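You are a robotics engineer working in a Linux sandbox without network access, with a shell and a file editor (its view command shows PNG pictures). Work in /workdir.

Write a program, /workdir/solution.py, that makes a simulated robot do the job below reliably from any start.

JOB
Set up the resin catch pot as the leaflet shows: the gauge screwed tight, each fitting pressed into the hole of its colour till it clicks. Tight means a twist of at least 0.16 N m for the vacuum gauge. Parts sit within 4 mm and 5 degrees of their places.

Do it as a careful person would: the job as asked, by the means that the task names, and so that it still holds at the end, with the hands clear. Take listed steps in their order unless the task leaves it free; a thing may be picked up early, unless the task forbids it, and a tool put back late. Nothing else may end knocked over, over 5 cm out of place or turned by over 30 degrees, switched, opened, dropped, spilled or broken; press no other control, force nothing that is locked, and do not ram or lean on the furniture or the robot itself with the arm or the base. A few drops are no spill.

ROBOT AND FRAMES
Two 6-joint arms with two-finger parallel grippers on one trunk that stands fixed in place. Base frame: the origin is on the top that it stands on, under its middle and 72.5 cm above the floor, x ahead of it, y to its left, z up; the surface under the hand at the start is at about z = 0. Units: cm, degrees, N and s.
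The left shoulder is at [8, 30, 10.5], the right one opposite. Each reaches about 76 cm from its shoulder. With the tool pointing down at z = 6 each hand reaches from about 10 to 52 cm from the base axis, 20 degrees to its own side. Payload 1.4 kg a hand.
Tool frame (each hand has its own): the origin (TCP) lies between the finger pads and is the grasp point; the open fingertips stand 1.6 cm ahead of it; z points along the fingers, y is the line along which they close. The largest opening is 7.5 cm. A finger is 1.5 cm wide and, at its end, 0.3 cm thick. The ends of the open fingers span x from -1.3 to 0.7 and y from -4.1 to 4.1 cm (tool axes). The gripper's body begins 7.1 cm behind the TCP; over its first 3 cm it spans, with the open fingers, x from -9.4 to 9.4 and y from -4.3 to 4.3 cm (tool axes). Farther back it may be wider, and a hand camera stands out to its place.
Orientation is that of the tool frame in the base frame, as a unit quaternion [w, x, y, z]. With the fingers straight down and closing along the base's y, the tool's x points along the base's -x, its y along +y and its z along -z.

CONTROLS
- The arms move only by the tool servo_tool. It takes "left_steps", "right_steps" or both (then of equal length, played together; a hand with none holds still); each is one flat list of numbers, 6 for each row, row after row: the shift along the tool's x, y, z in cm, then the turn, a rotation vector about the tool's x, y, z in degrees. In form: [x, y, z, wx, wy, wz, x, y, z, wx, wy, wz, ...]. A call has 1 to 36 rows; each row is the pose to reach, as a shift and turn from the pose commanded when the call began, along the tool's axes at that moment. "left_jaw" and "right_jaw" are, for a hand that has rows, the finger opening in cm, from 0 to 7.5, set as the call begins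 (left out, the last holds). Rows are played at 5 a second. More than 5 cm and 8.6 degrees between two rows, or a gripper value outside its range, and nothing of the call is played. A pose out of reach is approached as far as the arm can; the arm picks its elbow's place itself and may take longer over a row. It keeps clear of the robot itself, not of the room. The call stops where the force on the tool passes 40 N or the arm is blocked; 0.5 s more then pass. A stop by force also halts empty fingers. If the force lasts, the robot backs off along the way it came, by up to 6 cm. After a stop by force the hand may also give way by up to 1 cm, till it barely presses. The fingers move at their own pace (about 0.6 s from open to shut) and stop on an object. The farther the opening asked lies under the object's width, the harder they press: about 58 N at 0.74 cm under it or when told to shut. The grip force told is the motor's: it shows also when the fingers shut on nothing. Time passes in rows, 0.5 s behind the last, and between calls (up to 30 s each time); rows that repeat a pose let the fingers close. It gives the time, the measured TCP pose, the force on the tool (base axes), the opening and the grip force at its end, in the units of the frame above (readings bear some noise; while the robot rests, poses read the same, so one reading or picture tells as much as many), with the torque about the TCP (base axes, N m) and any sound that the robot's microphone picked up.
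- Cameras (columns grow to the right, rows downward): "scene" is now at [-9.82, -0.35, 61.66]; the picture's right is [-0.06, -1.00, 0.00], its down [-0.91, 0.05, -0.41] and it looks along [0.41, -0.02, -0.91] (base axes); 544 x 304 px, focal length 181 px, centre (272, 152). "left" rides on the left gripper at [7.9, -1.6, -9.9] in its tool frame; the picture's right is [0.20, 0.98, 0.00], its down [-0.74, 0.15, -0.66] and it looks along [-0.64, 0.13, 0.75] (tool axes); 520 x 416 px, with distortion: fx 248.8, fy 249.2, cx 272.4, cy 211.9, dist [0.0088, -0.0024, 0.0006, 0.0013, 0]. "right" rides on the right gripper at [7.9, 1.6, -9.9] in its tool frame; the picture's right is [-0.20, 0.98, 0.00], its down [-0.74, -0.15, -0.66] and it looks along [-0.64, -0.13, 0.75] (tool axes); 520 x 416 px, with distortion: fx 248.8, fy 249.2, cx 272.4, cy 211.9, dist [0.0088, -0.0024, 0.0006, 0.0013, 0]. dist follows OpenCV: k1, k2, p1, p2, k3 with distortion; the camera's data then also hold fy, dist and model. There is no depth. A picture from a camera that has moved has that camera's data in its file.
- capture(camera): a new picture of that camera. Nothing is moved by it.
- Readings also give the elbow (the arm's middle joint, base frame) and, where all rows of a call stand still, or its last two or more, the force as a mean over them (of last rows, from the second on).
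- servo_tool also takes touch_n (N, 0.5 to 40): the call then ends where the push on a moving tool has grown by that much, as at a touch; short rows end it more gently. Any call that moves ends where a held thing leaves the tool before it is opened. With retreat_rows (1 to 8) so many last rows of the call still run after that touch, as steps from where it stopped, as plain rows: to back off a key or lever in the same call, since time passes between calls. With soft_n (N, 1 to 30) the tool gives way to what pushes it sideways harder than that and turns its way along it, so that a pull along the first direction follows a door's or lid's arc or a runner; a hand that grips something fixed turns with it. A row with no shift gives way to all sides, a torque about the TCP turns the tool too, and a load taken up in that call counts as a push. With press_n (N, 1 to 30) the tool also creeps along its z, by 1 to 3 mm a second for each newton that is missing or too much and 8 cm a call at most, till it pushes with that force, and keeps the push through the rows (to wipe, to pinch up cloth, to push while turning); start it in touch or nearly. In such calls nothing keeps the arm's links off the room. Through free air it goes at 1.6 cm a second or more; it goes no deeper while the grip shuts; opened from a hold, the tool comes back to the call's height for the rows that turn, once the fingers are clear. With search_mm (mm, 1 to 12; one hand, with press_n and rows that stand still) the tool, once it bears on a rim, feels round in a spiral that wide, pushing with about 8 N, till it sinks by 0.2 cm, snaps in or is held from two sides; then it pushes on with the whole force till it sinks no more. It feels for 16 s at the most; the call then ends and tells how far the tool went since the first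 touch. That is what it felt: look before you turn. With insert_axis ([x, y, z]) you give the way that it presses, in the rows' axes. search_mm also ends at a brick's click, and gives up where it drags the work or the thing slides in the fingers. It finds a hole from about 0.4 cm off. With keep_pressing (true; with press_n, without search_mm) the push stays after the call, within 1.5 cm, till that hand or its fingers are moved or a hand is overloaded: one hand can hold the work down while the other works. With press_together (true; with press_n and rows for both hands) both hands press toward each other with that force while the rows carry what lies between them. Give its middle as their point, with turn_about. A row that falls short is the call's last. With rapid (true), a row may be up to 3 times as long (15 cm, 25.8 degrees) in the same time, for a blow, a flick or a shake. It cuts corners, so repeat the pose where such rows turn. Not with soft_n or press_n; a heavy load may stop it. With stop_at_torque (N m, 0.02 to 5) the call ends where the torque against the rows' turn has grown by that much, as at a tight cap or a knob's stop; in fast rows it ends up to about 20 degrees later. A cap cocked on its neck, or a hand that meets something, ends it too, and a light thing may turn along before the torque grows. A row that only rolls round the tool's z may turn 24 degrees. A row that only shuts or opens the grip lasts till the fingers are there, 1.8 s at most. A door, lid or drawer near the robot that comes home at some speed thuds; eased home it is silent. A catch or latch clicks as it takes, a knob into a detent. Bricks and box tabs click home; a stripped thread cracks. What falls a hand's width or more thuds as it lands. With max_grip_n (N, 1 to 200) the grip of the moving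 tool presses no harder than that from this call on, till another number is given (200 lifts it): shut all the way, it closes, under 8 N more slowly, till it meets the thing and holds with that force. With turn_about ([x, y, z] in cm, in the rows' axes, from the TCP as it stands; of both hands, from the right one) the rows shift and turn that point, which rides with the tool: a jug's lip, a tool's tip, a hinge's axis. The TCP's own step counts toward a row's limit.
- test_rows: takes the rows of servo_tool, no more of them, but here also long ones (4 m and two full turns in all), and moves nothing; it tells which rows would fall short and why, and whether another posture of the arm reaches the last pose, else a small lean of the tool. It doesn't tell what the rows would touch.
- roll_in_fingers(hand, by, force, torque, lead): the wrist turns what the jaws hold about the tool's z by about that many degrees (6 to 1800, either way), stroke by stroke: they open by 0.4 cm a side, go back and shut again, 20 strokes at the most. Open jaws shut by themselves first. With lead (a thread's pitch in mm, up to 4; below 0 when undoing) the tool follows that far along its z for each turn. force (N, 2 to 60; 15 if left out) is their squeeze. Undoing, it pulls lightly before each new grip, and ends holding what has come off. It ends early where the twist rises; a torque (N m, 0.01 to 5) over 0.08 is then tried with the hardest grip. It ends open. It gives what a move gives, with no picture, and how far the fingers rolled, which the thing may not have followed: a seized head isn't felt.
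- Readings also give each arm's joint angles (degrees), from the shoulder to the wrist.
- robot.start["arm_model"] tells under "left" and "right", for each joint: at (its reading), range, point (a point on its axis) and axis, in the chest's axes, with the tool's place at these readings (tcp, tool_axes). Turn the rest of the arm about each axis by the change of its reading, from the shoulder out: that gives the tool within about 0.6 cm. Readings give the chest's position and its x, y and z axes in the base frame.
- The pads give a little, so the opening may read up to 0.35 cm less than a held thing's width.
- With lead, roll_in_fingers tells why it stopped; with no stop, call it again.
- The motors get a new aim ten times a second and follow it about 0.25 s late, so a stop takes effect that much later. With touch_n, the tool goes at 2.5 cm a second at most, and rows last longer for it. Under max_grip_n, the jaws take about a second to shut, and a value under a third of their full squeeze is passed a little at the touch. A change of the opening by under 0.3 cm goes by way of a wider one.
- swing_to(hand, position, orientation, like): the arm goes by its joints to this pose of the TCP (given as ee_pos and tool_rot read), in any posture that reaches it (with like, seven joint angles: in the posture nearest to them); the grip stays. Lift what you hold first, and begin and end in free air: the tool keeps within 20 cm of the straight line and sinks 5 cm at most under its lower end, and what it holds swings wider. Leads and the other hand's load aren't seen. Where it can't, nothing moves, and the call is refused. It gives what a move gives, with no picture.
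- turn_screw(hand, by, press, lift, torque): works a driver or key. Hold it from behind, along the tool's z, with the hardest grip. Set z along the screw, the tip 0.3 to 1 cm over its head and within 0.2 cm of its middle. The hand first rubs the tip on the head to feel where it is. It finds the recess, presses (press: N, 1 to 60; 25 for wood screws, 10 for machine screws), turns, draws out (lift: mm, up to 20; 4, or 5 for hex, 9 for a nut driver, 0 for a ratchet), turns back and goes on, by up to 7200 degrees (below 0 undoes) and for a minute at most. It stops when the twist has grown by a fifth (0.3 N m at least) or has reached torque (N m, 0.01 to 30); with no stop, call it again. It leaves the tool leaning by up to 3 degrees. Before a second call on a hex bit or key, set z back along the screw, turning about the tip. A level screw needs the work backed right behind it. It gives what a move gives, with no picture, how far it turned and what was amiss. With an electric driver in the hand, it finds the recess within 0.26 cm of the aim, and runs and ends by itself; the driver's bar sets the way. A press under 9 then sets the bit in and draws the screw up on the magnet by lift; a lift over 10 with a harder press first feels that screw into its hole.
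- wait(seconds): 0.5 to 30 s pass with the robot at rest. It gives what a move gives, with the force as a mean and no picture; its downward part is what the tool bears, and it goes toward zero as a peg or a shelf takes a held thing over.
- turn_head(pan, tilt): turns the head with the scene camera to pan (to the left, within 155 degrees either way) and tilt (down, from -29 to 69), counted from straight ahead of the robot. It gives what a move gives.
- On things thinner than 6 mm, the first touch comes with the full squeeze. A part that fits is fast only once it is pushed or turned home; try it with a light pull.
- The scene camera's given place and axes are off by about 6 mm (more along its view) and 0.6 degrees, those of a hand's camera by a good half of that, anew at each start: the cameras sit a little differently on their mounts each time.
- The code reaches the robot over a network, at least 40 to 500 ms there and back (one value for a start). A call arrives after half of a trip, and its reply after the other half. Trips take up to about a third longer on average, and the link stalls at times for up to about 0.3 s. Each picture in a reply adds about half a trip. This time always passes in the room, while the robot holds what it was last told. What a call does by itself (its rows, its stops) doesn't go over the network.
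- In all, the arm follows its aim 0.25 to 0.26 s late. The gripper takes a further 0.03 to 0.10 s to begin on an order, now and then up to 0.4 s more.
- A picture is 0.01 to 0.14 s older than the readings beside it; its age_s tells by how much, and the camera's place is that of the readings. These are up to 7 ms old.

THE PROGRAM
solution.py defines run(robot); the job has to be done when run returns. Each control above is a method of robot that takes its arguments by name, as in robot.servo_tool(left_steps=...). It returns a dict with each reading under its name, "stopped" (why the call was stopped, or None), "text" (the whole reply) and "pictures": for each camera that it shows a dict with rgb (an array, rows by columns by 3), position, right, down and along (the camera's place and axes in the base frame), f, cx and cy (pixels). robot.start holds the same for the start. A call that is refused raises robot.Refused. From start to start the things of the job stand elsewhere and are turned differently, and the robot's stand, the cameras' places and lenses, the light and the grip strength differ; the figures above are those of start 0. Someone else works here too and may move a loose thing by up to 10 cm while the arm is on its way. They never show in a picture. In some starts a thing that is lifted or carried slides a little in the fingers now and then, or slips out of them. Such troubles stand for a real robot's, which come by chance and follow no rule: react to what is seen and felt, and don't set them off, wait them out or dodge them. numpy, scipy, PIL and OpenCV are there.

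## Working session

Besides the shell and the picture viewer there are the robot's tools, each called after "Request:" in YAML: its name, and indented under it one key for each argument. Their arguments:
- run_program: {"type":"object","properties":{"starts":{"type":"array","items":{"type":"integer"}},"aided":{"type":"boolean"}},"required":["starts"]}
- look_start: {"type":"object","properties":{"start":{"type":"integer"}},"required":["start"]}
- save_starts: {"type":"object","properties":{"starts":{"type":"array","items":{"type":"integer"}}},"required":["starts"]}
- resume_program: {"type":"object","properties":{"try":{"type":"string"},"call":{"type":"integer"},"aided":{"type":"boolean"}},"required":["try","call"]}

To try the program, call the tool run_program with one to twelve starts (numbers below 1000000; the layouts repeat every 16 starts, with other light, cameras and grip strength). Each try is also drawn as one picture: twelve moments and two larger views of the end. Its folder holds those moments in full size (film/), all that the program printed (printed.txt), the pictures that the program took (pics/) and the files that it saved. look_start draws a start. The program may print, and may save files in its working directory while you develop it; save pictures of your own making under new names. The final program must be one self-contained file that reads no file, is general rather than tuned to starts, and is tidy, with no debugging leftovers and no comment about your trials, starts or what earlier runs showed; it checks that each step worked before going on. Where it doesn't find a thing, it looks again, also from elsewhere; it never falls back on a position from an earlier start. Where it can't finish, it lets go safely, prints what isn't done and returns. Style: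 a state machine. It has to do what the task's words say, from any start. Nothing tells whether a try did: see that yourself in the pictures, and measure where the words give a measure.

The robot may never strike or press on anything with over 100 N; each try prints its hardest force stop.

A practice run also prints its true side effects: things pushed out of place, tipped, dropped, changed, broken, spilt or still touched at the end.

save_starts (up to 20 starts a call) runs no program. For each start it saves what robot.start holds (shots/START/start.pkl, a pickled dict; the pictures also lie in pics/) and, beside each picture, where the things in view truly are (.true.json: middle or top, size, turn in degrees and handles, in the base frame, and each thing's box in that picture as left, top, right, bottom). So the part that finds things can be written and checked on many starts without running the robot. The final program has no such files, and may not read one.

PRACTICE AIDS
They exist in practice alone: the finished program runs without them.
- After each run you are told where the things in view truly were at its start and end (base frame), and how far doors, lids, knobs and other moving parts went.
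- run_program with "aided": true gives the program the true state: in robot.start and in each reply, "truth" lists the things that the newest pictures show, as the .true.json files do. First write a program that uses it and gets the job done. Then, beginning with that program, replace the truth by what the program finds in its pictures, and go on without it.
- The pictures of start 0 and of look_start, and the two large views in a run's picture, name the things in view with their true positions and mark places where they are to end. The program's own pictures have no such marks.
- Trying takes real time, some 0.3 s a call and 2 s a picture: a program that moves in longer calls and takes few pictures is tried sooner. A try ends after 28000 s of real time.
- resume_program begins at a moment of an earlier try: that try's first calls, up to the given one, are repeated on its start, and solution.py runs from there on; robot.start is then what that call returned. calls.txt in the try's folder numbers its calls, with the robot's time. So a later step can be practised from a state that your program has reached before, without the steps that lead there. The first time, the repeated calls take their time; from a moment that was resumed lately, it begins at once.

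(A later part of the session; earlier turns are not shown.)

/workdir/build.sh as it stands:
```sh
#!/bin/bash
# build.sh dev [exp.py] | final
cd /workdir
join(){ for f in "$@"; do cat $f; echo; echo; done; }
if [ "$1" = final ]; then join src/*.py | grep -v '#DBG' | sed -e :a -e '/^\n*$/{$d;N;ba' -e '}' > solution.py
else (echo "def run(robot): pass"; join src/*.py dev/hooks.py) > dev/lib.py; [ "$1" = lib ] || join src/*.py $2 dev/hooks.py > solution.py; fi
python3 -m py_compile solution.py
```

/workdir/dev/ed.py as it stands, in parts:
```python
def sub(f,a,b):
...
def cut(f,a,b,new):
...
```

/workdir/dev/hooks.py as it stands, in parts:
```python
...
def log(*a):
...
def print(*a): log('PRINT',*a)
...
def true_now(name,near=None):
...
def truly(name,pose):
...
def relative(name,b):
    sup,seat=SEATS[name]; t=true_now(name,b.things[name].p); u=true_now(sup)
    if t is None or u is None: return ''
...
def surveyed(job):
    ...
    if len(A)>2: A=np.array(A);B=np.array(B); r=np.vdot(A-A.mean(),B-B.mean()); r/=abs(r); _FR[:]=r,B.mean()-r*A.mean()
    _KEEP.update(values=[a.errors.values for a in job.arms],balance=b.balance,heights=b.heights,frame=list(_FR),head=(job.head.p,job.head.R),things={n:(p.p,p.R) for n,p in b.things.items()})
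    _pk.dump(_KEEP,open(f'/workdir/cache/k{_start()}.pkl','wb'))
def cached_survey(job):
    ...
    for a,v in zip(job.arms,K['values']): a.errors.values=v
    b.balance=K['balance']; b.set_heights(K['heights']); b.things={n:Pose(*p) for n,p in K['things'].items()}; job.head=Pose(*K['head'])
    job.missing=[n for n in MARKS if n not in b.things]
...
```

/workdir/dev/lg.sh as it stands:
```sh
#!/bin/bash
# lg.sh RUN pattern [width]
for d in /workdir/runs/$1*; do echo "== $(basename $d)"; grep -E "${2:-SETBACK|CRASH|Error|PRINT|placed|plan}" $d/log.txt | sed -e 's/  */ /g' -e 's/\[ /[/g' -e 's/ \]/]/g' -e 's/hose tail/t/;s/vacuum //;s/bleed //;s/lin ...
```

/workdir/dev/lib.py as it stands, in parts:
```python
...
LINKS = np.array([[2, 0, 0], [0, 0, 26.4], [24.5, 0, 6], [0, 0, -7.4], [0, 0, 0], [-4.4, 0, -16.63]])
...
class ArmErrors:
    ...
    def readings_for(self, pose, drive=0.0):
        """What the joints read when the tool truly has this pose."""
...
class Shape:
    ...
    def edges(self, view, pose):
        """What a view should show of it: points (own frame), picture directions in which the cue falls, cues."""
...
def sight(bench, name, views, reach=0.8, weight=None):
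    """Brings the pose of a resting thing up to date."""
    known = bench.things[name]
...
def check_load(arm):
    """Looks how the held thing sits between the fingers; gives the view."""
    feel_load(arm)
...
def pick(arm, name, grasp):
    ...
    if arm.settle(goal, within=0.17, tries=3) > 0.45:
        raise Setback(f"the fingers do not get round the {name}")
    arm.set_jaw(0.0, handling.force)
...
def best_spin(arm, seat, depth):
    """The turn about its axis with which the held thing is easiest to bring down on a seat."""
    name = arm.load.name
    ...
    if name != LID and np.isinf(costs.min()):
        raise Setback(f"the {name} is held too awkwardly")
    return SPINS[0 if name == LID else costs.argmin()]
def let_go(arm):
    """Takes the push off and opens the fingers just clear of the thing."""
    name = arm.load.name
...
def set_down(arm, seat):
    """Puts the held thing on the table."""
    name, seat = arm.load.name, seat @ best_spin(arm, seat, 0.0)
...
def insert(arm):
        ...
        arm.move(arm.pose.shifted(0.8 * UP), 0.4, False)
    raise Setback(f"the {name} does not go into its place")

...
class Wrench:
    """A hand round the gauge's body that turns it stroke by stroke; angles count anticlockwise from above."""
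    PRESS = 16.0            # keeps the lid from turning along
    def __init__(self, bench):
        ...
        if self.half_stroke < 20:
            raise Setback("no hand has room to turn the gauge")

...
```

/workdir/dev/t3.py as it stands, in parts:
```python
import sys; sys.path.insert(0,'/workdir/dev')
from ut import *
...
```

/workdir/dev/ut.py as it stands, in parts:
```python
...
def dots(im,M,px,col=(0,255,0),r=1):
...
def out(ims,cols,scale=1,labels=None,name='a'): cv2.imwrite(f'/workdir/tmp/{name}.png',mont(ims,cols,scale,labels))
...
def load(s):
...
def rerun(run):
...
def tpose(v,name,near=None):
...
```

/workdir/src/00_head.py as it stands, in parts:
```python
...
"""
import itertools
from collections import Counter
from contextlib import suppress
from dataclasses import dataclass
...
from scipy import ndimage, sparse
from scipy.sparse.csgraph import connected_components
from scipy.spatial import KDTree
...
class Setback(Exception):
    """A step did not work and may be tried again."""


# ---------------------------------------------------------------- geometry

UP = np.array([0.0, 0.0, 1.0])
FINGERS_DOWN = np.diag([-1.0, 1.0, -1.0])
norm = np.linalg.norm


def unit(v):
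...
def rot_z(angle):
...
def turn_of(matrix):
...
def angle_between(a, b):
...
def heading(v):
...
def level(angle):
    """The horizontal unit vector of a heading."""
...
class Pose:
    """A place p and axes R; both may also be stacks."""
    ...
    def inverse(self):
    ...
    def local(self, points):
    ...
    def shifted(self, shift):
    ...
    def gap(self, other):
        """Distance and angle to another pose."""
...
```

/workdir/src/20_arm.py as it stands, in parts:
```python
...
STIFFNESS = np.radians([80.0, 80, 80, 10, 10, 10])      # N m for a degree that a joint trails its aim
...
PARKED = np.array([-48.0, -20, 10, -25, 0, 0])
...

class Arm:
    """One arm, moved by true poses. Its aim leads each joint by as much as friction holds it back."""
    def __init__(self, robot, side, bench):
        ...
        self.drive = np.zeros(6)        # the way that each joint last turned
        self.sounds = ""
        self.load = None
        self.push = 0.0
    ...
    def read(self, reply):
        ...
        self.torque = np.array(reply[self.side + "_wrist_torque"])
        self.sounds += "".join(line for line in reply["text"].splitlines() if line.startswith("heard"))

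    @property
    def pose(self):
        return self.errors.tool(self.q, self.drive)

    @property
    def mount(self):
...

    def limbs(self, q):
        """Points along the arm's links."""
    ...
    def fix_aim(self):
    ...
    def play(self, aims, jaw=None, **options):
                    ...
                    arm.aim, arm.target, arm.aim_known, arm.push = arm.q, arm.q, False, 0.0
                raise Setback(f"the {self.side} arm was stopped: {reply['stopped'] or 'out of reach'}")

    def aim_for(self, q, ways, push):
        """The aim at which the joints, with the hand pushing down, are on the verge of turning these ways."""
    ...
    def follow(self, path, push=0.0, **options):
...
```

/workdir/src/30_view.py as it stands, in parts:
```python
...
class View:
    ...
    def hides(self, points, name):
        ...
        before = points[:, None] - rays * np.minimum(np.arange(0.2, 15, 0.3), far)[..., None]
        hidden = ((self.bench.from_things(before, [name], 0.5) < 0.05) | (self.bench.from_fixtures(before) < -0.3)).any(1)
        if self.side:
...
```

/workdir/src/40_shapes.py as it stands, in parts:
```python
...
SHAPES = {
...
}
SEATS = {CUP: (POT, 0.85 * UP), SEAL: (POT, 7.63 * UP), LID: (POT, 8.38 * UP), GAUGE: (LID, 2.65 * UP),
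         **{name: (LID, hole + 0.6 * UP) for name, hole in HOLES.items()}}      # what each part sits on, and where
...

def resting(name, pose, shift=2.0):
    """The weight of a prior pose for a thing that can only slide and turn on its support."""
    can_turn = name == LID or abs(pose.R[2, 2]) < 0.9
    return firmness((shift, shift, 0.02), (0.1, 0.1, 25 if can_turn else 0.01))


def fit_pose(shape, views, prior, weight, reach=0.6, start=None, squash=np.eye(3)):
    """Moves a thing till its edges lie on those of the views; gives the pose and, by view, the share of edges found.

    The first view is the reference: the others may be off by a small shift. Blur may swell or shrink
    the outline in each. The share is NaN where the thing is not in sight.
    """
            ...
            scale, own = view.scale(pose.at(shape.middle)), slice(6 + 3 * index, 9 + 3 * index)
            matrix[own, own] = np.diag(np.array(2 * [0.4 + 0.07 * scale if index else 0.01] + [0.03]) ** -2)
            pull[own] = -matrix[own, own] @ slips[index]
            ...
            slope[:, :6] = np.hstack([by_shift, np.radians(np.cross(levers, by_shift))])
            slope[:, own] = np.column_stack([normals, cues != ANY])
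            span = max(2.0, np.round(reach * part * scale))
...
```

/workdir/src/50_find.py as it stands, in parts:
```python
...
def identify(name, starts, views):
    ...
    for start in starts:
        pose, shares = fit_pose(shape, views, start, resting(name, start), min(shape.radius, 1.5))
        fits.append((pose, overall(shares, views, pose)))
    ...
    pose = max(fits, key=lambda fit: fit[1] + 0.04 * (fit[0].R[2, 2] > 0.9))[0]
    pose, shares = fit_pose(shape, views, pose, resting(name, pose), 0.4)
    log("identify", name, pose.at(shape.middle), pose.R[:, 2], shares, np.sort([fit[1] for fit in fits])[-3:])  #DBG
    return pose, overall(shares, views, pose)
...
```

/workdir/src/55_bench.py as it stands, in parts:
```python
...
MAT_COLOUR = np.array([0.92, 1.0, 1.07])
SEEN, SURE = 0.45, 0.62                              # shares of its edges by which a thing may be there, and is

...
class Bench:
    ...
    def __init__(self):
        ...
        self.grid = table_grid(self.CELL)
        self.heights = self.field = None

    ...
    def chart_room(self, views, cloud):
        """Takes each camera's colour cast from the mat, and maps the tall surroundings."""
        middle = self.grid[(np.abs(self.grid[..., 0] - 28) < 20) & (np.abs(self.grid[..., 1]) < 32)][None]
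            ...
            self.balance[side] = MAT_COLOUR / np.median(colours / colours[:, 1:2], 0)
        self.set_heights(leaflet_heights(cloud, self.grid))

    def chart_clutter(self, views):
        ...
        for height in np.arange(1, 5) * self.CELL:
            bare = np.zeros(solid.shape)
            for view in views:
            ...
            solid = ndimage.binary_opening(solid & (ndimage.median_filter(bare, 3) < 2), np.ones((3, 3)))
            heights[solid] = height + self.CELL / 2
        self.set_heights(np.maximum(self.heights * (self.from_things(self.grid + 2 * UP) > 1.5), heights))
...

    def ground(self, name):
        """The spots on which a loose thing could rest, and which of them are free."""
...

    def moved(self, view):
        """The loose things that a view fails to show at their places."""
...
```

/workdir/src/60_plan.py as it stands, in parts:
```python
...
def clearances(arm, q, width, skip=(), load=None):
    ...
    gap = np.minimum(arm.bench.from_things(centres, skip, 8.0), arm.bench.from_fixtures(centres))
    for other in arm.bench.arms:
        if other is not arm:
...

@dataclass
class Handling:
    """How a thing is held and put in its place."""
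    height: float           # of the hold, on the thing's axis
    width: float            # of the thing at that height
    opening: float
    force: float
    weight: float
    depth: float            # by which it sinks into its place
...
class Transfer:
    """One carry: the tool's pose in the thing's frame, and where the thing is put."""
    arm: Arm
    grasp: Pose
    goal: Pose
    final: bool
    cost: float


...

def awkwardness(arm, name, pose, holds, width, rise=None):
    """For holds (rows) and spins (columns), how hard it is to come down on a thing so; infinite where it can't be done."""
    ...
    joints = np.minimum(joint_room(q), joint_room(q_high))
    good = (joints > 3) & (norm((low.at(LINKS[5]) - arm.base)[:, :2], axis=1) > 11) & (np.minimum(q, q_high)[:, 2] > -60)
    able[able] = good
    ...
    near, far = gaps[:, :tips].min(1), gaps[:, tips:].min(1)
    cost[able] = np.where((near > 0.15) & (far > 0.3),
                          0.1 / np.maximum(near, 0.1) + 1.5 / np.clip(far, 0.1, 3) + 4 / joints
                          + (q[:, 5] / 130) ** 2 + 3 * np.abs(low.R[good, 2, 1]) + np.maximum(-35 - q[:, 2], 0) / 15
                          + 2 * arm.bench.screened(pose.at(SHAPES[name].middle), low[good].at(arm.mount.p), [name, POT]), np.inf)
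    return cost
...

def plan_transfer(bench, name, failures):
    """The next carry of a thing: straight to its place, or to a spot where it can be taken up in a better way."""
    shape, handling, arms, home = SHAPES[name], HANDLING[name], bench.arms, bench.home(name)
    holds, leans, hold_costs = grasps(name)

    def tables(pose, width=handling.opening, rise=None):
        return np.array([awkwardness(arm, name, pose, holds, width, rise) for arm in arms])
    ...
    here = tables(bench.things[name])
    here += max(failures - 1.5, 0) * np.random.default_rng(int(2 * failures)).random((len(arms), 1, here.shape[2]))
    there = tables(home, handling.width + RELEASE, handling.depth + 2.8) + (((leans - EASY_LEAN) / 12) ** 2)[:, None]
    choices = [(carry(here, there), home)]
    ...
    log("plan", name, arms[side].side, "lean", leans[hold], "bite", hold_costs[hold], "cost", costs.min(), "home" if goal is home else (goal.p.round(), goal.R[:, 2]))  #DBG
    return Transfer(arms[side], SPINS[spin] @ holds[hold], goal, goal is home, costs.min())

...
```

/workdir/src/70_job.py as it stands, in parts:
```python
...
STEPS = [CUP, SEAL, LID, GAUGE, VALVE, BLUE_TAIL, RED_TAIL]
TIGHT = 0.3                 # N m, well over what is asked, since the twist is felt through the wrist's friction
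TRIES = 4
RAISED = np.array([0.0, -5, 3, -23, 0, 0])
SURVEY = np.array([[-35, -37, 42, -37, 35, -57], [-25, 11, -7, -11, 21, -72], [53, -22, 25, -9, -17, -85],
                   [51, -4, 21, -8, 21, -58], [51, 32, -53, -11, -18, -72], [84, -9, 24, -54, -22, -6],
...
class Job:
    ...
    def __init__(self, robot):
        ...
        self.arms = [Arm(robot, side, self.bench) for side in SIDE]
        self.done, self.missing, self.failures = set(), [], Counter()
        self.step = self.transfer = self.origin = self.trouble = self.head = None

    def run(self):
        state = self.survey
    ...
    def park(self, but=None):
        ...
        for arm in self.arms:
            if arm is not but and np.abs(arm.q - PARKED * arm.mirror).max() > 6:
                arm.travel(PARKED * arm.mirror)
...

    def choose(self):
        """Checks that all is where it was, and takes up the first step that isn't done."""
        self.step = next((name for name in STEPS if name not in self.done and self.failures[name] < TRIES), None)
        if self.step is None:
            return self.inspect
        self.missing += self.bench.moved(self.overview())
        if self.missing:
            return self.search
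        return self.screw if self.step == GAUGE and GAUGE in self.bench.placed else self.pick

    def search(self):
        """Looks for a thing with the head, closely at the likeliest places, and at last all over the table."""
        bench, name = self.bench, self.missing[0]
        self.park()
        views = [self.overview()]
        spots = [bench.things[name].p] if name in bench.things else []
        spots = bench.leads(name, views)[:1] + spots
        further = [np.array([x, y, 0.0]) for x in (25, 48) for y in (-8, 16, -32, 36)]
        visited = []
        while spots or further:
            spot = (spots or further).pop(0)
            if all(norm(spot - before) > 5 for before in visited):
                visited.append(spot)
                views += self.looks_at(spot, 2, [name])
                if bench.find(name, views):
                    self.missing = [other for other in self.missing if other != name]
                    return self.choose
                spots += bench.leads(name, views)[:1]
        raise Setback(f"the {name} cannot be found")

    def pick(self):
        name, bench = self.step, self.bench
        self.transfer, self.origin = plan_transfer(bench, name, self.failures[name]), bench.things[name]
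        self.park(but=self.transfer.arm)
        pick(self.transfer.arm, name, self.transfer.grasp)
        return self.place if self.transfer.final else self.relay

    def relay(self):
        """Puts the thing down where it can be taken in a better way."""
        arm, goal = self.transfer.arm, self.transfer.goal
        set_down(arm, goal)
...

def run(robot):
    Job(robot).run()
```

```bash
cd /workdir && python3 - <<'E'
import sys; sys.path.insert(0,'dev')
from ed import *
# ---- shapes
f='src/40_shapes.py'
sub(f,'LID: (POT, 8.38 * UP)','LID: (SEAL, 0.75 * UP)')
sub(f,'''def resting(name, pose, shift=2.0):''','''def resting(name, pose, shift):''')
sub(f,'firmness((shift, shift, 0.02)','firmness((shift, shift, 0.06)')
sub(f,'''def fit_pose(shape''','''def pinched(tool, pose):
    """The weight of a prior pose for a thing that can only slide down between the fingers and swivel in them."""
    closing, to_pads = np.outer(tool.R[:, 1], tool.R[:, 1]), np.eye(6)
    to_pads[:3, 3:] = -np.radians(skew(tool.at([0, 0, 0.5]) - pose.p))
    doubt = block_diag(0.02 ** 2 * np.eye(3) + 0.15 ** 2 * np.outer(UP, UP) + 0.05 ** 2 * closing, 0.3 ** 2 * np.eye(3) + 0.6 ** 2 * closing)
    return to_pads.T @ np.linalg.inv(doubt) @ to_pads


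def fit_pose(shape''')
sub(f,'''Blur may swell or shrink
    the outline in each. The''','''Blur may make the
    thing look a little larger or smaller in each. The''')
sub(f,'+ [0.03]) ** -2)','+ [0.6]) ** -2)')
sub(f,'''            slope[:, own] = np.column_stack([normals, cues != ANY])''','''            outward = pixels - pixels.mean(0)
            slope[:, own] = np.column_stack([normals, (normals * outward).sum(1) / norm(outward, axis=1).mean()])''')
sub('src/00_head.py','from scipy.sparse.csgraph','from scipy.linalg import block_diag\nfrom scipy.sparse.csgraph')
sub('src/00_head.py','''tried again."""
''','''tried again."""


class Lost(Setback):
    """A thing is not where it was."""

    def __init__(self, name):
        super().__init__(f"the {name} is not where it was")
        self.name = name
''')
sub('src/30_view.py','''        hidden = ((self.bench.from_things(before, [name], 0.5)''','''        see_through = [name, LID] if name == SEAL else [name]
        hidden = ((self.bench.from_things(before, see_through, 0.5)''')
sub('src/50_find.py','resting(name, start), min','resting(name, start, 2.0), min')
sub('src/50_find.py','''    pose, shares = fit_pose(shape, views, pose, resting(name, pose), 0.4)
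''','''    pose, shares = fit_pose(shape, views, pose, resting(name, pose, 2.0), 0.4)
    if name != POT and len(views) > 1 and overall(shares, views, pose) < 0.72:
        propped, better = fit_pose(shape, views, pose, firmness(1.0, 15), min(shape.radius, 2.0))
        if overall(better, views, propped) > max(overall(shares, views, pose) + 0.12, 0.7):
            pose, shares = propped, better
''')
sub('src/20_arm.py','''                raise Setback(f"the {self.side} arm was stopped''','''                if self.load and "left the tool" in reply["text"]:
                    self.lose_load()
                raise Setback(f"the {self.side} arm was stopped''')
sub('src/20_arm.py','''    def aim_for(self''','''    def lose_load(self):
        """Notes where the held thing was last, and reports it lost."""
        load, self.load = self.load, None
        if load.name not in self.bench.placed:
            self.bench.things[load.name] = self.pose @ load.pose
        raise Lost(load.name)

    def aim_for(self''')
# ---- bench
f='src/55_bench.py'
sub(f,'self.heights = self.field = None','self.heights = self.field = self.mat_ends = None')
sub(f,'''        self.set_heights(leaflet_heights(cloud, self.grid))
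''','''        strips = self.grid[0, (self.bare_votes(views, 0.0)[10:80] >= 2).mean(0) > 0.45, 1]
        self.mat_ends = np.r_[strips, -30].min(), np.r_[strips, 30].max()
        unknown = (self.grid[..., 1] < self.mat_ends[0] - 3) | np.isin(self.grid[..., 1], self.grid[0, [0, -1], 1])
        self.set_heights(np.maximum(leaflet_heights(cloud, self.grid), 5.0 * unknown))

    def bare_votes(self, views, height):
        """How many views see the bare mat through each cell of the map at a height."""
        votes = 0
        for view in views:
            pixels = view.project(self.grid + height * UP)
            votes += view.frames(pixels) & (sample(cv2.erode(view.tints["bare"], np.ones((3, 3))), pixels) > 128)
        return votes
''')
sub(f,'and maps the tall surroundings','finds its ends, and maps the tall surroundings')
cut(f,'            bare = np.zeros(solid.shape)','            heights[solid]','''            solid = ndimage.binary_opening(solid & (ndimage.median_filter(self.bare_votes(views, height), 3) < 2), np.ones((3, 3)))
''')
cut(f,'    def ground(self','    def moved(self','''    def landmark(self, name):
        """What a thing is found by: a covered pot by its cover."""
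        return next((part for part in (LID, SEAL) if name == POT and part in self.placed), name)

    def guesses(self, name, views, near=None):
        """Yields the ways in which a loose thing's landmark may rest, at the likeliest of the free spots first."""
        grid, mark = table_grid(FINE), self.landmark(name)
        if mark != name:
            grid[..., 2] = self.things[mark].p[2]
        elif name != POT and POT in self.things:
            top = self.things[LID].p[2] + LID_FACE if LID in self.placed else POT_RIM - 0.3 if name in (SEAL, LID) else POT_FLOOR
            grid[norm((grid - self.things[POT].p)[..., :2], axis=-1) < 7, 2] = top
        free = ((self.from_things(grid + 1.3 * UP, [name] + self.placed * (name == POT)) > 0.9) & (self.from_fixtures(grid + 2 * UP) > -1.5)
                & (grid[..., 1] > self.mat_ends[0] - 2) & (near is None or norm((grid - near)[..., :2], axis=-1) < 13))
        return guesses(mark, views, grid, free)

    def leads(self, name, views):
        """The likeliest places of a thing."""
        return [starts[0].p for starts in itertools.islice(self.guesses(name, views), 3)]

    def find(self, name, views, near=None):
        """Searches views for a thing, near a place or all over, and notes its pose; tells whether the hand cameras show it."""
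        mark, found, best = self.landmark(name), None, FOUND
        for starts in itertools.islice(self.guesses(name, views, near), 5 if near is None else 3):
            close = best_views(mark, starts[0], views, 3)
            if sum(view.side is not None for view in close) >= 2:
                pose, share = identify(mark, starts, close)
                if share > best:
                    found, best = pose, share
                if share > SURE:
                    break
        if found is None:
            return False
        if mark != name:
            found = found @ self.things[mark].inverse @ self.things[name]
        self.put(name, Pose(found.p, rot_z(label_heading(found, views) + 180)) if name == POT and mark != LID else found)
        own = SHAPES[name].distance(found.local(self.grid + np.arange(1.0, 4)[:, None, None, None] * UP)).min(0) < 0.9
        self.set_heights(self.heights * ~own)
        log("found", name, best, found.p, truly(name, found))  #DBG
        return True

''')
sub(f,'SEEN, SURE = 0.45, 0.62                              # shares of its edges by which a thing may be there, and is','SEEN, FOUND, SURE = 0.45, 0.6, 0.7        # shares of its edges by which a thing is still there, is found, and is beyond doubt')
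# ---- plan
f='src/60_plan.py'
sub(f,'''    for other in arm.bench.arms:''','''    for share, radius in ((0.0, 9.0), (0.3, 5.5), (0.5, 5.5), (0.7, 5.5)):
        upper_arm = places[:, 1] + share * (places[:, 2] - places[:, 1])
        gap[:, :len(spheres)] = np.minimum(gap, norm(centres - upper_arm[:, None], axis=-1) - radius)[:, :len(spheres)]
    for other in arm.bench.arms:''')
sub(f,'holds, width, rise=None):','holds, width, rise=None, leeway=0.0):')
sub(f,'good = (joints > 3) & (norm((low.at(LINKS[5]) - arm.base)[:, :2], axis=1) > 11) & (np.minimum(q, q_high)[:, 2] > -60)',
 '''good = ((joints > 3 - 2 * leeway) & (norm((low.at(LINKS[5]) - arm.base)[:, :2], axis=1) > 11 - leeway)
            & (np.minimum(q, q_high)[:, 2] > -60 - 3 * leeway))''')
sub(f,'np.where((near > 0.15) & (far > 0.3),','np.where((near > 0.15 - 0.3 * leeway) & (far > 0.3 - 0.3 * leeway),')
sub(f,'''                          + 2 * arm.bench.screened(pose.at(SHAPES[name].middle), low[good].at(arm.mount.p), [name, POT]), np.inf)''',
'''                          + (2 if rise is None else 4) * arm.bench.screened(pose.at(SHAPES[name].middle), low[good].at(arm.mount.p), [name, POT]),
                          np.inf)''')
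sub(f,'(leans - EASY_LEAN) / 12)','(leans - EASY_LEAN) / 10)')
sub(f,'def plan_transfer(bench, name, failures):','def plan_transfer(bench, name, failed):')
sub(f,'''in a better way."""
    shape, handling, arms''','''in a better way.

    Holds are shunned that are like those of the failed carries.
    """
    shape, handling, arms''')
cut(f,'    here += max(failures','    there = tables','''    for transfer in failed:
        likeness = ((bench.things[name] @ SPINS[None] @ holds[:, None]).R * (transfer.origin @ transfer.grasp).R).sum((2, 3))
        here[arms.index(transfer.arm)] += 1.0 + 3.0 * (likeness > 2.8)
''')
sub(f,'''"""One carry: the tool's pose in the thing's frame, and where the thing is put."""''','''"""One carry: the tool's pose in the thing's frame, where the thing was and where it is put."""''')
sub(f,'''    goal: Pose
    final: bool
    cost: float
''','''    origin: Pose
    goal: Pose
    final: bool
''')
sub(f,'holds[hold], goal, goal is home, costs.min())','holds[hold], bench.things[name], goal, goal is home)')
# ---- hooks
f='dev/hooks.py'
sub(f,"sup,seat=SEATS[name];","sup,seat=(POT,8.38*UP) if name==LID else SEATS[name];")
sub(f,"heights=b.heights,","heights=b.heights,ends=b.mat_ends,")
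sub(f,"b.balance=K['balance'];","b.balance=K['balance']; b.mat_ends=K['ends'];")
E
cat > src/65_skills.py <<'E'
# ---------------------------------------------------------------- taking and putting

def sight(bench, name, views, reach=0.8, weight=None):
    """Brings the pose of a resting thing up to date."""
    known = bench.things[name]
    for used, span in ((views, reach), (views[:1], 2 * reach)):
        pose, shares = fit_pose(SHAPES[name], used, known, resting(name, known, span / 3) if weight is None else weight, span)
        log("sight", name, pose.p - known.p, turn_of(pose.R @ known.R.T), shares, truly(name, pose))  #DBG
        if not shares[0] < SEEN:
            bench.put(name, pose)
            return pose
    raise Lost(name)


def holds_well(arm):
    """Whether the fingers stand as far apart as the held thing is wide."""
    width = HANDLING[arm.load.name].width
    return abs(arm.width + 0.15 - width) < 0.35 + 0.12 * width


def check_load(arm):
    """Looks how the held thing sits between the fingers; gives the view."""
    name = arm.load.name
    if arm.width < 0.4:
        arm.lose_load()
    if not holds_well(arm):
        raise Setback(f"the {name} has shifted in the fingers")
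    view = arm.look()
    prior, closing = view.tool @ arm.load.pose, view.tool.R[:, 1]
    squash = np.eye(3) + (name == CUP) * ((arm.width + 0.15) / HANDLING[CUP].width - 1) * np.outer(closing, closing)
    pose, shares = max((fit_pose(SHAPES[name], [view], prior, pinched(view.tool, prior), 0.5, prior.shifted(-slid * UP), squash)
                        for slid in (0.0, 0.6)), key=lambda fit: fit[1][0] - 0.1 * norm(fit[0].p - prior.p))
    log("in hand", name, pose.p - prior.p, turn_of(view.tool.R.T @ pose.R @ arm.load.pose.R.T), shares, arm.width, truly(name, pose))  #DBG
    _KEEP.setdefault("held", []).append((len(_REC), name, arm.load.pose.p, arm.load.pose.R))  #DBG
    arm.load.pose, arm.bench.things[name] = view.tool.inverse @ pose, pose
    return view


def grip(arm, load):
    """Shuts the fingers on a resting thing, and opens them again if they haven't got it."""
    handling = HANDLING[load.name]
    arm.set_jaw(0.0, handling.force)
    arm.load = load
    log("grip", arm.width, arm.squeeze)  #DBG
    if not holds_well(arm):
        arm.load = None
        arm.set_jaw(handling.opening)
        raise Setback(f"the fingers have missed the {load.name}")


def take(arm, name, grasp):
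    """Comes down on a thing, with a fresh look on the way, and grips it."""
    bench = arm.bench
    rise = hover_height(name, bench.things[name], bench.things[name] @ grasp) * UP
    arm.travel((bench.things[name] @ grasp).shifted(rise), HANDLING[name].opening)
    above = arm.look()
    goal = sight(bench, name, [above]) @ grasp
    arm.move(goal.shifted(rise - 1.8 * UP), 1.0)
    arm.settle(goal.shifted(rise - 1.8 * UP), within=(0.3, 0.3, 1.0), tries=2)
    arm.move(goal.shifted(0.15 * UP), 0.8)
    goal = sight(bench, name, [arm.look(), above], 0.4) @ grasp
    if arm.settle(goal, within=0.17, tries=4) > 0.45:
        raise Setback(f"the fingers do not get round the {name}")
    tool = arm.pose
    grip(arm, Load(name, (tool.inverse @ bench.things[name]).shifted(-tool.local(goal.p) * [0, 1, 0])))


def best_spin(arm, seat, rise):
    """The turn about its axis with which the held thing is easiest to bring down on a seat."""
    name = arm.load.name
    costs = awkwardness(arm, name, seat, arm.load.pose.inverse[None], HANDLING[name].width + RELEASE, rise, 1.0)[0]
    if name != LID and np.isinf(costs.min()):
        raise Setback(f"the {name} is held too awkwardly")
    return SPINS[0 if name == LID else costs.argmin()]


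def let_go(arm):
    """Takes the push off and opens the fingers just clear of the thing."""
    arm.relax()
    load, arm.load = arm.load, None
    arm.bench.put(load.name, arm.pose @ load.pose)
    arm.set_jaw(max(HANDLING[load.name].width, arm.width) + RELEASE)


def set_down(arm, seat):
    """Puts the held thing on the table."""
    name, seat = arm.load.name, seat @ best_spin(arm, seat, 3.0)

    def above(height):
        return (seat @ arm.load.pose.inverse).shifted(height * UP)

    arm.travel(above(3.0))
    arm.move(above(1.4), 0.7)
    if holds_well(arm):
        check_load(arm)
    arm.move(above(0.6), 0.4)
    arm.settle(above(0.5), arm.load.pose.p, 0.3, 3)
    arm.dip(arm.pose.p[2] - above(0.0).p[2])
    arm.dip(0.4, 0.5 + HANDLING[name].weight)
    let_go(arm)
    arm.lift(5.0)


def insert(arm):
    """Lowers the held thing into its seat with a light push.

    Where it stays on the edge it is tried anew, also nearer and farther, which the camera judges least well.
    """
    bench, name = arm.bench, arm.load.name
    handling, support = HANDLING[name], SEATS[name][0]
    spin, entry = best_spin(arm, bench.home(name), handling.depth + 2.8), min(handling.depth, 1.15)

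    def above(height):
        return (bench.home(name) @ spin @ arm.load.pose.inverse).shifted(height * UP)

    arm.travel(above(handling.depth + 2.8))
    first = check_load(arm)
    sight(bench, support, [first])
    farther = level(heading(bench.home(name).p - first.pose.p))
    arm.move(above(handling.depth + 0.8), 0.6)
    sight(bench, support, [check_load(arm), first], 0.4)
    for trial in (0.0, 0.0, 0.22, -0.22, 0.44, -0.44):
        ready = above(entry + 0.55).shifted(trial * farther)
        if arm.pose.gap(ready)[0] > 1.0:
            arm.move(ready.shifted(0.3 * UP), 0.8)
        arm.settle(ready, arm.load.pose.p)
        arm.dip(arm.pose.p[2] - above(handling.slack).p[2])
        arm.dip(0.3, 1.5 + handling.weight)
        sight(bench, support, [check_load(arm), first], 0.4)
        miss = bench.things[name].p - bench.home(name).p
        log("down", name, miss, arm.force, relative(name, bench))  #DBG
        if miss[2] < handling.slack + 0.27 and norm(miss[:2]) < 0.7:
            return
        arm.relax()
        arm.dip(miss[2] - entry - 0.6)
    raise Setback(f"the {name} does not go into its place")


def press_in(arm):
    """Pushes the held fitting ever harder, as long as it stays upright; tells whether it has clicked."""
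    arm.relax()
    start = arm.pose
    for force in range(5, 30, 3):
        if arm.clicked or norm((arm.pose.p - start.p)[:2]) > 0.45:
            break
        arm.press(force)
        log("press", force, arm.pose.p - start.p, arm.force, relative(arm.load.name, arm.bench))  #DBG
    return arm.clicked


# ---------------------------------------------------------------- turning the gauge

class Wrench:
    """A hand round the gauge's body that turns it stroke by stroke; angles count anticlockwise from above."""

    def __init__(self, bench):
        holds, leans, costs = grasps(GAUGE)
        choices = []
        for arm, lean in itertools.product(bench.arms, (15, 20, 25, 30, 35)):
            hold = holds[np.argmin(np.abs(leans - lean) + costs)]
            able = np.isfinite(awkwardness(arm, GAUGE, bench.things[GAUGE], hold[None], HANDLING[GAUGE].opening, 0.5)[0])
            room = ndimage.distance_transform_cdt(np.tile(able, 3))[len(able):-len(able)]
            choices.append((min(room.max(), 6) - lean / 8, arm, SPINS[room.argmax()] @ hold, 15.0 * min(room.max() - 1, 5)))
        _, self.arm, self.hold, self.half_stroke = max(choices, key=lambda choice: choice[0])
        self.bench, self.axis, self.angle = bench, bench.things[GAUGE], 0.0
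        self.lags = []
        log("wrench", self.arm.side, self.half_stroke, angle_between(self.hold.R[:, 2], -UP))  #DBG
        if self.half_stroke < 20:
            raise Setback("no hand has room to turn the gauge")

    def at(self, angles):
        return self.axis @ Pose(np.zeros(3), rot_z(angles)) @ self.hold

    def look(self):
        """Notes where lid and gauge are; gives how far the gauge has gone down its thread."""
        bench, view = self.bench, self.arm.look()
        sight(bench, LID, [view], 1.2)
        self.axis = Pose(sight(bench, GAUGE, [view], 0.6, ON_ITS_AXIS).p, self.axis.R)
        return bench.home(GAUGE).p[2] - self.axis.p[2]

    def come_down(self):
        self.arm.travel(self.at(0.0).shifted(4.5 * UP), HANDLING[GAUGE].opening)
        self.look()
        self.arm.move(self.at(0.0), 1.0)

    def swing(self, end, push=0.0):
        angles, self.angle = np.linspace(self.angle, end, 4 + int(abs(end - self.angle) / 7))[1:], end
        self.arm.follow(self.arm.errors.readings_for(self.at(angles)), push)

    def take_hold(self, angle):
        self.swing(angle)
        self.arm.settle(self.at(angle), within=(0.12, 0.12, 0.3), tries=3)
        grip(self.arm, Load(GAUGE, self.hold.inverse))

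    def let_go(self):
        let_go(self.arm)
        self.bench.things[GAUGE] = self.axis

    def turn(self, by, push):
        """Turns the gauge, taking a new hold at the end of a stroke; gives the twist (N m) beyond that of free running."""
        arm, way = self.arm, np.sign(by)
        if arm.load and abs(self.angle + by) > self.half_stroke + 1:
            self.let_go()
        if not arm.load:
            self.take_hold(-way * self.half_stroke)
        if arm.push != push:
            arm.press(push)
        self.swing(self.angle + by, push)
        self.lags.append(way * (arm.aim - arm.q)[5])
        log("turn", self.angle, STIFFNESS[5] * self.lags[-1], arm.torque[2], arm.force[2], relative(GAUGE, self.bench), true_now(POT)[2])  #DBG
        return STIFFNESS[5] * (self.lags[-1] - np.median(self.lags + [1.0] * 3))
E
python3 - <<'E'
import sys; sys.path.insert(0,'/workdir/dev')
from ed import *
f='src/20_arm.py'
sub(f,'        self.sounds = ""\n','        self.clicked = False\n')
cut(f,'        self.sounds +=','\n    @property','''        self.clicked |= re.search("heard:.*(snap|click)", reply["text"]) is not None
''')
sub(f,'class Arm:','''@dataclass
class Load:
    """A held thing and its pose in the tool frame."""
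    name: str
    pose: Pose


class Arm:''')
sub('src/00_head.py','import itertools\n','import itertools\nimport re\n')
f='src/70_job.py'
cut(f,'TIGHT =','RAISED','''TIGHT = 0.3                 # N m, well over what is asked, since the twist is felt through the wrist's friction
THREAD = 0.4                # by which the gauge goes down till it is tight
TRIES = 4
''')
cut(f,'        self.done, self.missing','    def run(self)','''        self.done, self.missing = set(), []
        self.tries, self.failed = Counter(), {name: [] for name in STEPS}
        self.step = self.transfer = self.trouble = self.head = None

''')
cut(f,'    def choose(self)','def run(robot)','''    def choose(self):
        """Checks that all is where it was, and takes up the first step that isn't done."""
        self.transfer = None
        self.step = next((name for name in STEPS if name not in self.done and (name not in HOLES or self.tries[name] < TRIES)), None)
        if self.tries[self.step] >= TRIES:
            return self.finish
        self.missing += self.bench.moved(self.overview())
        if self.missing:
            return self.search
        if self.step is None:
            return self.inspect
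        return self.screw if self.step == GAUGE and GAUGE in self.bench.placed else self.pick

    def search(self):
        """Looks closely for a thing: where the head seems to see it, where it was, and at last all over the mat."""
        bench = self.bench
        self.missing = [POT if name in bench.placed else name for name in self.missing]
        name = self.missing[0]
        self.park()
        views, visited = [self.overview()], []
        last = [bench.things[name].p * [1, 1, 0]] if name in bench.things else []
        spots = [lead for lead in bench.leads(name, views) if not last or norm((lead - last[0])[:2]) < 16][:1] + last
        further = [np.array([x, y, 0.0]) for x in (22, 44) for y in np.linspace(*bench.mat_ends, 9)[1::2]]
        while spots or further:
            spot = (spots or further).pop(0)
            if all(norm(spot - before) > 5 for before in visited):
                visited.append(spot)
                views += self.looks_at(spot, 2, [name])
                if bench.find(name, views, spot):
                    self.missing = [other for other in self.missing if other != name]
                    return self.choose
                spots += bench.leads(name, views)[:2]
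        raise Setback(f"the {name} cannot be found")

    def pick(self):
        name, bench = self.step, self.bench
        self.transfer = plan_transfer(bench, name, self.failed[name])
        arm = self.transfer.arm
        self.park(but=arm)
        take(arm, name, self.transfer.grasp)
        arm.clicked = False
        if name in bench.placed:
            return self.press
        arm.lift(3.0 + bench.sunk(name))
        check_load(arm)
        return self.place if self.transfer.final else self.relay

    def relay(self):
        """Puts the thing down where it can be taken in a better way."""
        arm, goal = self.transfer.arm, self.transfer.goal
        set_down(arm, goal)
        self.tries[self.step] += 0.5
        if goal.R[2, 2] > 0.9:
            self.bench.put(self.step, goal)
            sight(self.bench, self.step, [arm.look()])
        else:
            self.missing.append(self.step)
        return self.choose

    def place(self):
        insert(self.transfer.arm)
        self.bench.placed.append(self.step)
        return self.press if self.step in HOLES else self.release

    def press(self):
        arm = self.transfer.arm
        if not press_in(arm):
            sight(self.bench, LID, [check_load(arm)], 0.4)
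            if not (self.failed[self.step] and self.bench.sits(self.step)):
                raise Setback(f"the {self.step} does not click")
        return self.release

    def release(self):
        """Lets go of the thing and looks whether it sits."""
        name, bench, arm = self.step, self.bench, self.transfer.arm
        let_go(arm)
        arm.lift(5.0)
        bench.put(name, bench.home(name))
        self.check(name, [arm.look()])
        if name != GAUGE:
            self.done.add(name)
        return self.choose

    def check(self, name, views):
        """Makes sure that a thing sits in its place; if not, it counts as loose again."""
        bench = self.bench
        if SEATS[name][0] == LID:
            sight(bench, LID, views)
        try:
            sight(bench, name, views, 0.8, firmness((0.05, 0.05, 0.4), (0.3, 0.3, 10 if name == LID else 0.01)))
            log("placed", name, bench.things[name].p - bench.home(name).p, angle_between(bench.things[name].R[:, 2], UP), relative(name, bench))  #DBG
            if not bench.sits(name):
                raise Setback(f"the {name} does not sit in its place")
        except Setback as trouble:
            self.done.discard(name)
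            if isinstance(trouble, Lost) or name not in HOLES:
                bench.placed.remove(name)
            raise

    def screw(self):
        """Screws the gauge down till it is tight, and turns the lid back if it has gone along."""
        bench = self.bench
        bench.put(GAUGE, bench.home(GAUGE))
        wrench = Wrench(bench)
        self.park(but=wrench.arm)
        wrench.come_down()
        turned = 0.0
        while wrench.turn(-25, 14.0 if turned > 100 else 5.0) < 0.12:
            turned += 25
            if turned > 1500:
                raise Setback("the gauge does not get tight")
        for _ in range(8):
            wrench.turn(-5, 22.0)
        wrench.let_go()
        for _ in range(3):
            sunk = wrench.look()
            skew = turn_of(bench.home(LID).R @ bench.things[LID].R.T)[2]
            log("skew", skew, sunk, relative(LID, bench))  #DBG
            if abs(skew) < 1.5:
                break
            wrench.take_hold(-skew / 2)
            wrench.turn(skew, 0.0)
            wrench.let_go()
        wrench.arm.lift(5.0)
        self.done.add(GAUGE)
        return self.choose

    def recover(self):
        """Frees the hands after a setback, so that the step can be tried again."""
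        self.tries[self.step] += 1
        if isinstance(self.trouble, Lost):
            self.missing.insert(0, self.trouble.name)
        elif self.transfer:
            self.failed[self.step].append(self.transfer)
        for arm in self.arms:
            self.free(arm)
        if self.head:
            return self.choose
        return self.survey if self.tries[None] < 3 else self.finish

    def free(self, arm):
        """Leaves what a hand holds in its place or where it came from, and takes the hand up into free air."""
        def anyway():
            return suppress(Setback, self.robot.Refused)

        if not arm.parked:
            with anyway():
                arm.relax()
                if arm.load and arm.load.name in self.bench.placed:
                    let_go(arm)
            with anyway():
                arm.lift(5.0 + (self.bench.sunk(arm.load.name) if arm.load else 0.0))
        with anyway():
            if not arm.aim_known:
                arm.fix_aim()
        if arm.load:
            name = arm.load.name
            self.missing.append(name)
            origin = self.transfer.origin
            for spot in [origin.p, *relay_spots(self.bench, name)]:
                with anyway():
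                    if arm.load:
                        set_down(arm, origin.shifted((spot - origin.p) * [1, 1, 0]))

    def inspect(self):
        """Takes a last look at all that is on the pot."""
        views = self.looks_at(self.bench.things[LID].p, 2, [POT, *STEPS])
        for name in HOLES:
            if name in self.done:
                self.check(name, best_views(name, self.bench.things[name], views, 2) or views)
        return self.finish

    def finish(self):
        """Takes the hands clear and tells what isn't done."""
        for arm in self.arms:
            with suppress(Setback, self.robot.Refused):
                if not arm.parked:
                    arm.travel(PARKED * arm.mirror)
        for name in STEPS:
            if name not in self.done:
                print(f"Not done: the {name}.")


''')
sub(f,'if arm is not but and np.abs(arm.q - PARKED * arm.mirror).max() > 6:','if arm is not but and not arm.parked:')
sub('src/20_arm.py','''    def limbs(self''','''    @property
    def parked(self):
        return np.abs(self.q - PARKED * self.mirror).max() < 6

    def limbs(self''')
E
rm -f cache/k*.pkl; ./build.sh dev
```

```text
(no output)
```

Request:
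run_program:
  starts: [1,7]
  aided: true

```text
start 1: the program ran to its end; ended at 441 s after 226 calls; force stops 0; side effects: none; picture: runs/017_start1/film.png
truly, at the start (base frame, cm): catch pot middle [39.8, 15.9, 4.3], turned -175.0 degrees; liner cup middle [15.7, 12.5, 3.3], turned -42.0 degrees; rim seal middle [16.1, -7.1, 0.7], turned 133.0 degrees; pot lid middle [45.4, -1.5, 1.7], turned -90.0 degrees; vacuum gauge middle [51.2, -30.9, 2.4], turned -155.0 degrees; hose tail middle [50.4, -14.6, 2.3], turned 155.0 degrees; hose tail middle [55.7, -22.4, 2.3], turned -44.0 degrees; bleed valve middle [17.5, -24.5, 1.8], turned -166.0 degrees; fittings block middle [36.8, -22.5, 0.9], turned -90.0 degrees; balsa core block middle [36.8, -49.5, 1.0], turned -93.0 degrees; foam core block middle [25.8, -49.5, 1.0], turned -85.0 degrees; leaflet middle [64.5, 8.0, 13.3], turned -90.0 degrees; balsa core block middle [36.8, -59.0, 1.0], turned -87.0 degrees; light cover middle [41.8, 61.0, 1.0], turned -90.0 degrees; plywood hard point middle [14.8, -49.5, 1.0], turned -94.0 degrees; foam core block middle [25.8, -59.0, 1.0], turned -95.0 degrees
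truly, at the end (base frame, cm): catch pot middle [39.8, 15.9, 4.3], turned -175.0 degrees; liner cup middle [39.6, 16.0, 4.2], turned -19.0 degrees; rim seal middle [39.8, 15.9, 8.3], turned -178.0 degrees; pot lid middle [45.4, -1.7, 1.7], turned -90.0 degrees; vacuum gauge middle [51.2, -30.9, 2.4], turned -155.0 degrees; hose tail middle [50.4, -14.6, 2.3], turned 155.0 degrees; bleed valve middle [17.5, -24.5, 1.8], turned -166.0 degrees; foam core block middle [25.8, -49.5, 1.0], turned -85.0 degrees; cover nut middle [27.8, 55.0, 1.2], turned -90.0 degrees; foam core block middle [25.8, -59.0, 1.0], turned -95.0 degrees; plywood hard point middle [14.8, -59.0, 1.0], turned -86.0 degrees; balsa core block middle [36.8, -49.5, 1.0], turned -93.0 degrees; balsa core block middle [36.8, -59.0, 1.0], turned -87.0 degrees; light cover middle [41.8, 61.0, 1.0], turned -90.0 degrees; fittings block middle [36.8, -22.5, 0.9], turned -90.0 degrees

start 7: the program ran to its end; ended at 381 s after 218 calls; force stops 0; side effects: none; picture: runs/017_start7/film.png
truly, at the start (base frame, cm): catch pot middle [37.5, 15.8, 4.3], turned -110.0 degrees; liner cup middle [33.1, 34.0, 3.3], turned 36.0 degrees; rim seal middle [20.5, -3.7, 0.7], turned -82.0 degrees; pot lid middle [41.3, -3.0, 1.7], turned -90.0 degrees; vacuum gauge middle [25.9, -28.1, 2.4], turned 79.0 degrees; hose tail middle [18.4, 9.4, 2.3], turned -50.0 degrees; hose tail middle [46.7, -16.6, 2.3], turned -52.0 degrees; bleed valve middle [7.9, -12.2, 1.8], turned -91.0 degrees; fittings block middle [31.8, -17.5, 0.9], turned -90.0 degrees; balsa core block middle [31.8, -44.5, 1.0], turned -93.0 degrees; leaflet middle [59.5, 13.0, 13.3], turned -90.0 degrees; balsa core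 block middle [31.8, -54.0, 1.0], turned -87.0 degrees; foam core block middle [20.8, -54.0, 1.0], turned -95.0 degrees; plywood hard point middle [9.8, -44.5, 1.0], turned -94.0 degrees; cover nut middle [22.8, 60.0, 1.2], turned -90.0 degrees; light cover middle [36.8, 66.0, 1.0], turned -90.0 degrees
truly, at the end (base frame, cm): catch pot middle [37.5, 15.8, 4.3], turned -110.0 degrees; liner cup middle [37.4, 15.9, 4.2], turned 5.0 degrees; rim seal middle [37.5, 15.7, 8.3], turned -44.0 degrees; pot lid middle [41.3, -3.5, 1.7], turned -90.0 degrees; vacuum gauge middle [25.9, -28.1, 2.4], turned 79.0 degrees; hose tail middle [18.4, 9.4, 2.3], turned -50.0 degrees; hose tail middle [46.7, -16.6, 2.3], turned -52.0 degrees; bleed valve middle [7.9, -12.2, 1.8], turned -91.0 degrees; foam core block middle [20.8, -54.0, 1.0], turned -95.0 degrees; foam core block middle [20.8, -44.5, 1.0], turned -85.0 degrees; balsa core block middle [31.8, -54.0, 1.0], turned -87.0 degrees; balsa core block middle [31.8, -44.5, 1.0], turned -93.0 degrees; light cover middle [36.8, 66.0, 1.0], turned -90.0 degrees; fittings block middle [31.8, -17.5, 0.9], turned -90.0 degrees; leaflet middle [51.7, -79.0, 13.3], turned -90.0 degrees
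```

```bash
cd /workdir && dev/lg.sh 017 'SETBACK|CRASH|Error|plan|REFUSED|down|placed|skew|heard' 135
```

```text
== 017_start1
[53 97s] plan cup left lean 17.5 bite 0.0 cost 2.18 home
[72 156s] down cup [-0.18 0.14 0.08] [-2.6 0.8 1.8] | TRUE [-0.1 0.1 0.12] tilt 2 yaw 156 sup -176
[76 162s] placed cup [-0.02 0.07 -0.05] 0.15 | TRUE [-0.2 0.11 0.02] tilt 0 yaw 156 sup -176
[77 162s] plan seal left lean 15.0 bite 0.8 cost 2.56 home
[96 194s] down seal [-0.08 -0.02 0.2] [-2.6 0.9 1.4] | TRUE [0. 0. 0.29] tilt 2 yaw -3 sup -176
[100 199s] placed seal [-0.08 -0.05 -0.03] 0.18 | TRUE [0. 0. -0.] tilt 0 yaw -3 sup -176
[101 199s] plan lid left lean 22.5 bite 0.3 cost 2.93 home
[115 222s] SETBACK the seal is not where it was
[141 270s] plan lid left lean 22.5 bite 0.3 cost 3.43 home
[153 297s] SETBACK the seal is not where it was
[179 345s] plan lid left lean 22.5 bite 0.3 cost 3.4 home
[190 370s] SETBACK the lid is not where it was
[202 390s] plan lid left lean 25.0 bite 0.3 cost 3.67 home
[214 415s] SETBACK the seal is not where it was
== 017_start7
[53 90s] plan cup left lean 17.5 bite 0.0 cost 2.1 home
[74 146s] down cup [-0.16 0.02 0.01] [-2.5 1.5 1.4] | TRUE [-0.2 0. 0.12] tilt 1 yaw 115 sup -110
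[78 151s] placed cup [-0.05 -0.01 -0.03] 0.19 | TRUE [-0.1 0.1 0.02] tilt 0 yaw 115 sup -110
[79 151s] plan seal left lean 15.0 bite 0.8 cost 2.54 home
[99 182s] down seal [0.03 -0.04 0.18] [-0.9 0.5 1.4] | TRUE [-0. -0.1 0.29] tilt 3 yaw 66 sup -110
[103 187s] placed seal [0.05 -0.11 -0.05] 0.06 | TRUE [-0. -0.1 -0.] tilt 0 yaw 66 sup -110
[104 187s] plan lid left lean 17.5 bite 0.3 cost 1.87 home
[111 197s] SETBACK the lid is not where it was
[123 215s] plan lid left lean 17.5 bite 0.3 cost 1.88 home
[135 237s] SETBACK the seal is not where it was
[161 281s] plan lid left lean 17.5 bite 0.3 cost 1.87 home
[175 305s] SETBACK the seal is not where it was
[201 349s] plan lid left lean 17.5 bite 0.3 cost 1.87 home
[213 372s] SETBACK the lid is not where it was
```

```bash
cd /workdir && ./build.sh lib; dev/lg.sh 017 'sight rim|left the' 120 | tail -22 | awk 'NR%2'; cat > dev/t1.py <<'E'
import sys; sys.path.insert(0,'/workdir/dev')
from ut import *
ims=[]
for r,cs in (('017_start1',(113,115)),('017_start7',(135,))):
    arms,V,b=rerun(r)
    for c in cs:
        c=max(k for k in V if k<=c); v=V[c]; p=tpose(v,SEAL); im=v.rgb[...,::-1].copy(); e=SHAPES[SEAL].edges(v,p)[0]; dots(im,np.eye(2,3),v.project(p.p+e@p.R.T),r=.7); ims.append(im[::-1,::-1])
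out(ims,3,.8)
E
python3 dev/t1.py
```

```text
== 017_start1
[82 171s] sight seal [-0. -0.04 -0.02] [-0.16 -0.03 -0.] [0.89 0.85] | true-mine [0.05 0.01 0.05] tilt 0/0
[115 222s] sight seal [-0.01 0.12 0.07] [-0.02 0. 0.] [0.11] | true-mine [0.12 0.02 -0.07] tilt 0/0
[153 297s] sight seal [0.04 -0.01 -0.] [-0.03 -0.01 -0.] [0.15] | true-mine [0.06 0.02 0.06] tilt 0/0
[190 370s] REPLY servo_tool stopped in row 5 (left hand): the held thing left the tool; the commanded pose is now the me
[214 415s] sight seal [0.15 0.07 0.06] [-0.02 0.01 -0.] [0.15] | true-mine [0.05 0.09 0.05] tilt 0/0
[81 156s] sight seal [0.11 -0.05 -0.02] [-0.04 -0.05 0.] [0.83] | true-mine [-0.2 0.06 0.07] tilt 0/0
[103 187s] sight seal [0.05 -0.11 -0.05] [0.04 -0.04 -0.] [0.84] | true-mine [-0.09 0.06 0.01] tilt 0/0
[135 237s] sight seal [-0.05 0.02 -0.01] [-0.01 -0.03 0.] [0.17] | true-mine [-0.04 0.04 0.02] tilt 0/0
[175 305s] sight seal [0. -0.06 0.01] [-0.02 -0.01 0.] [0.15] | true-mine [-0.1 0.06 0.07] tilt 0/0
[214 373s] REPLY servo_tool stopped in row 2 (left hand): the held thing left the tool; the commanded pose is now the me
```

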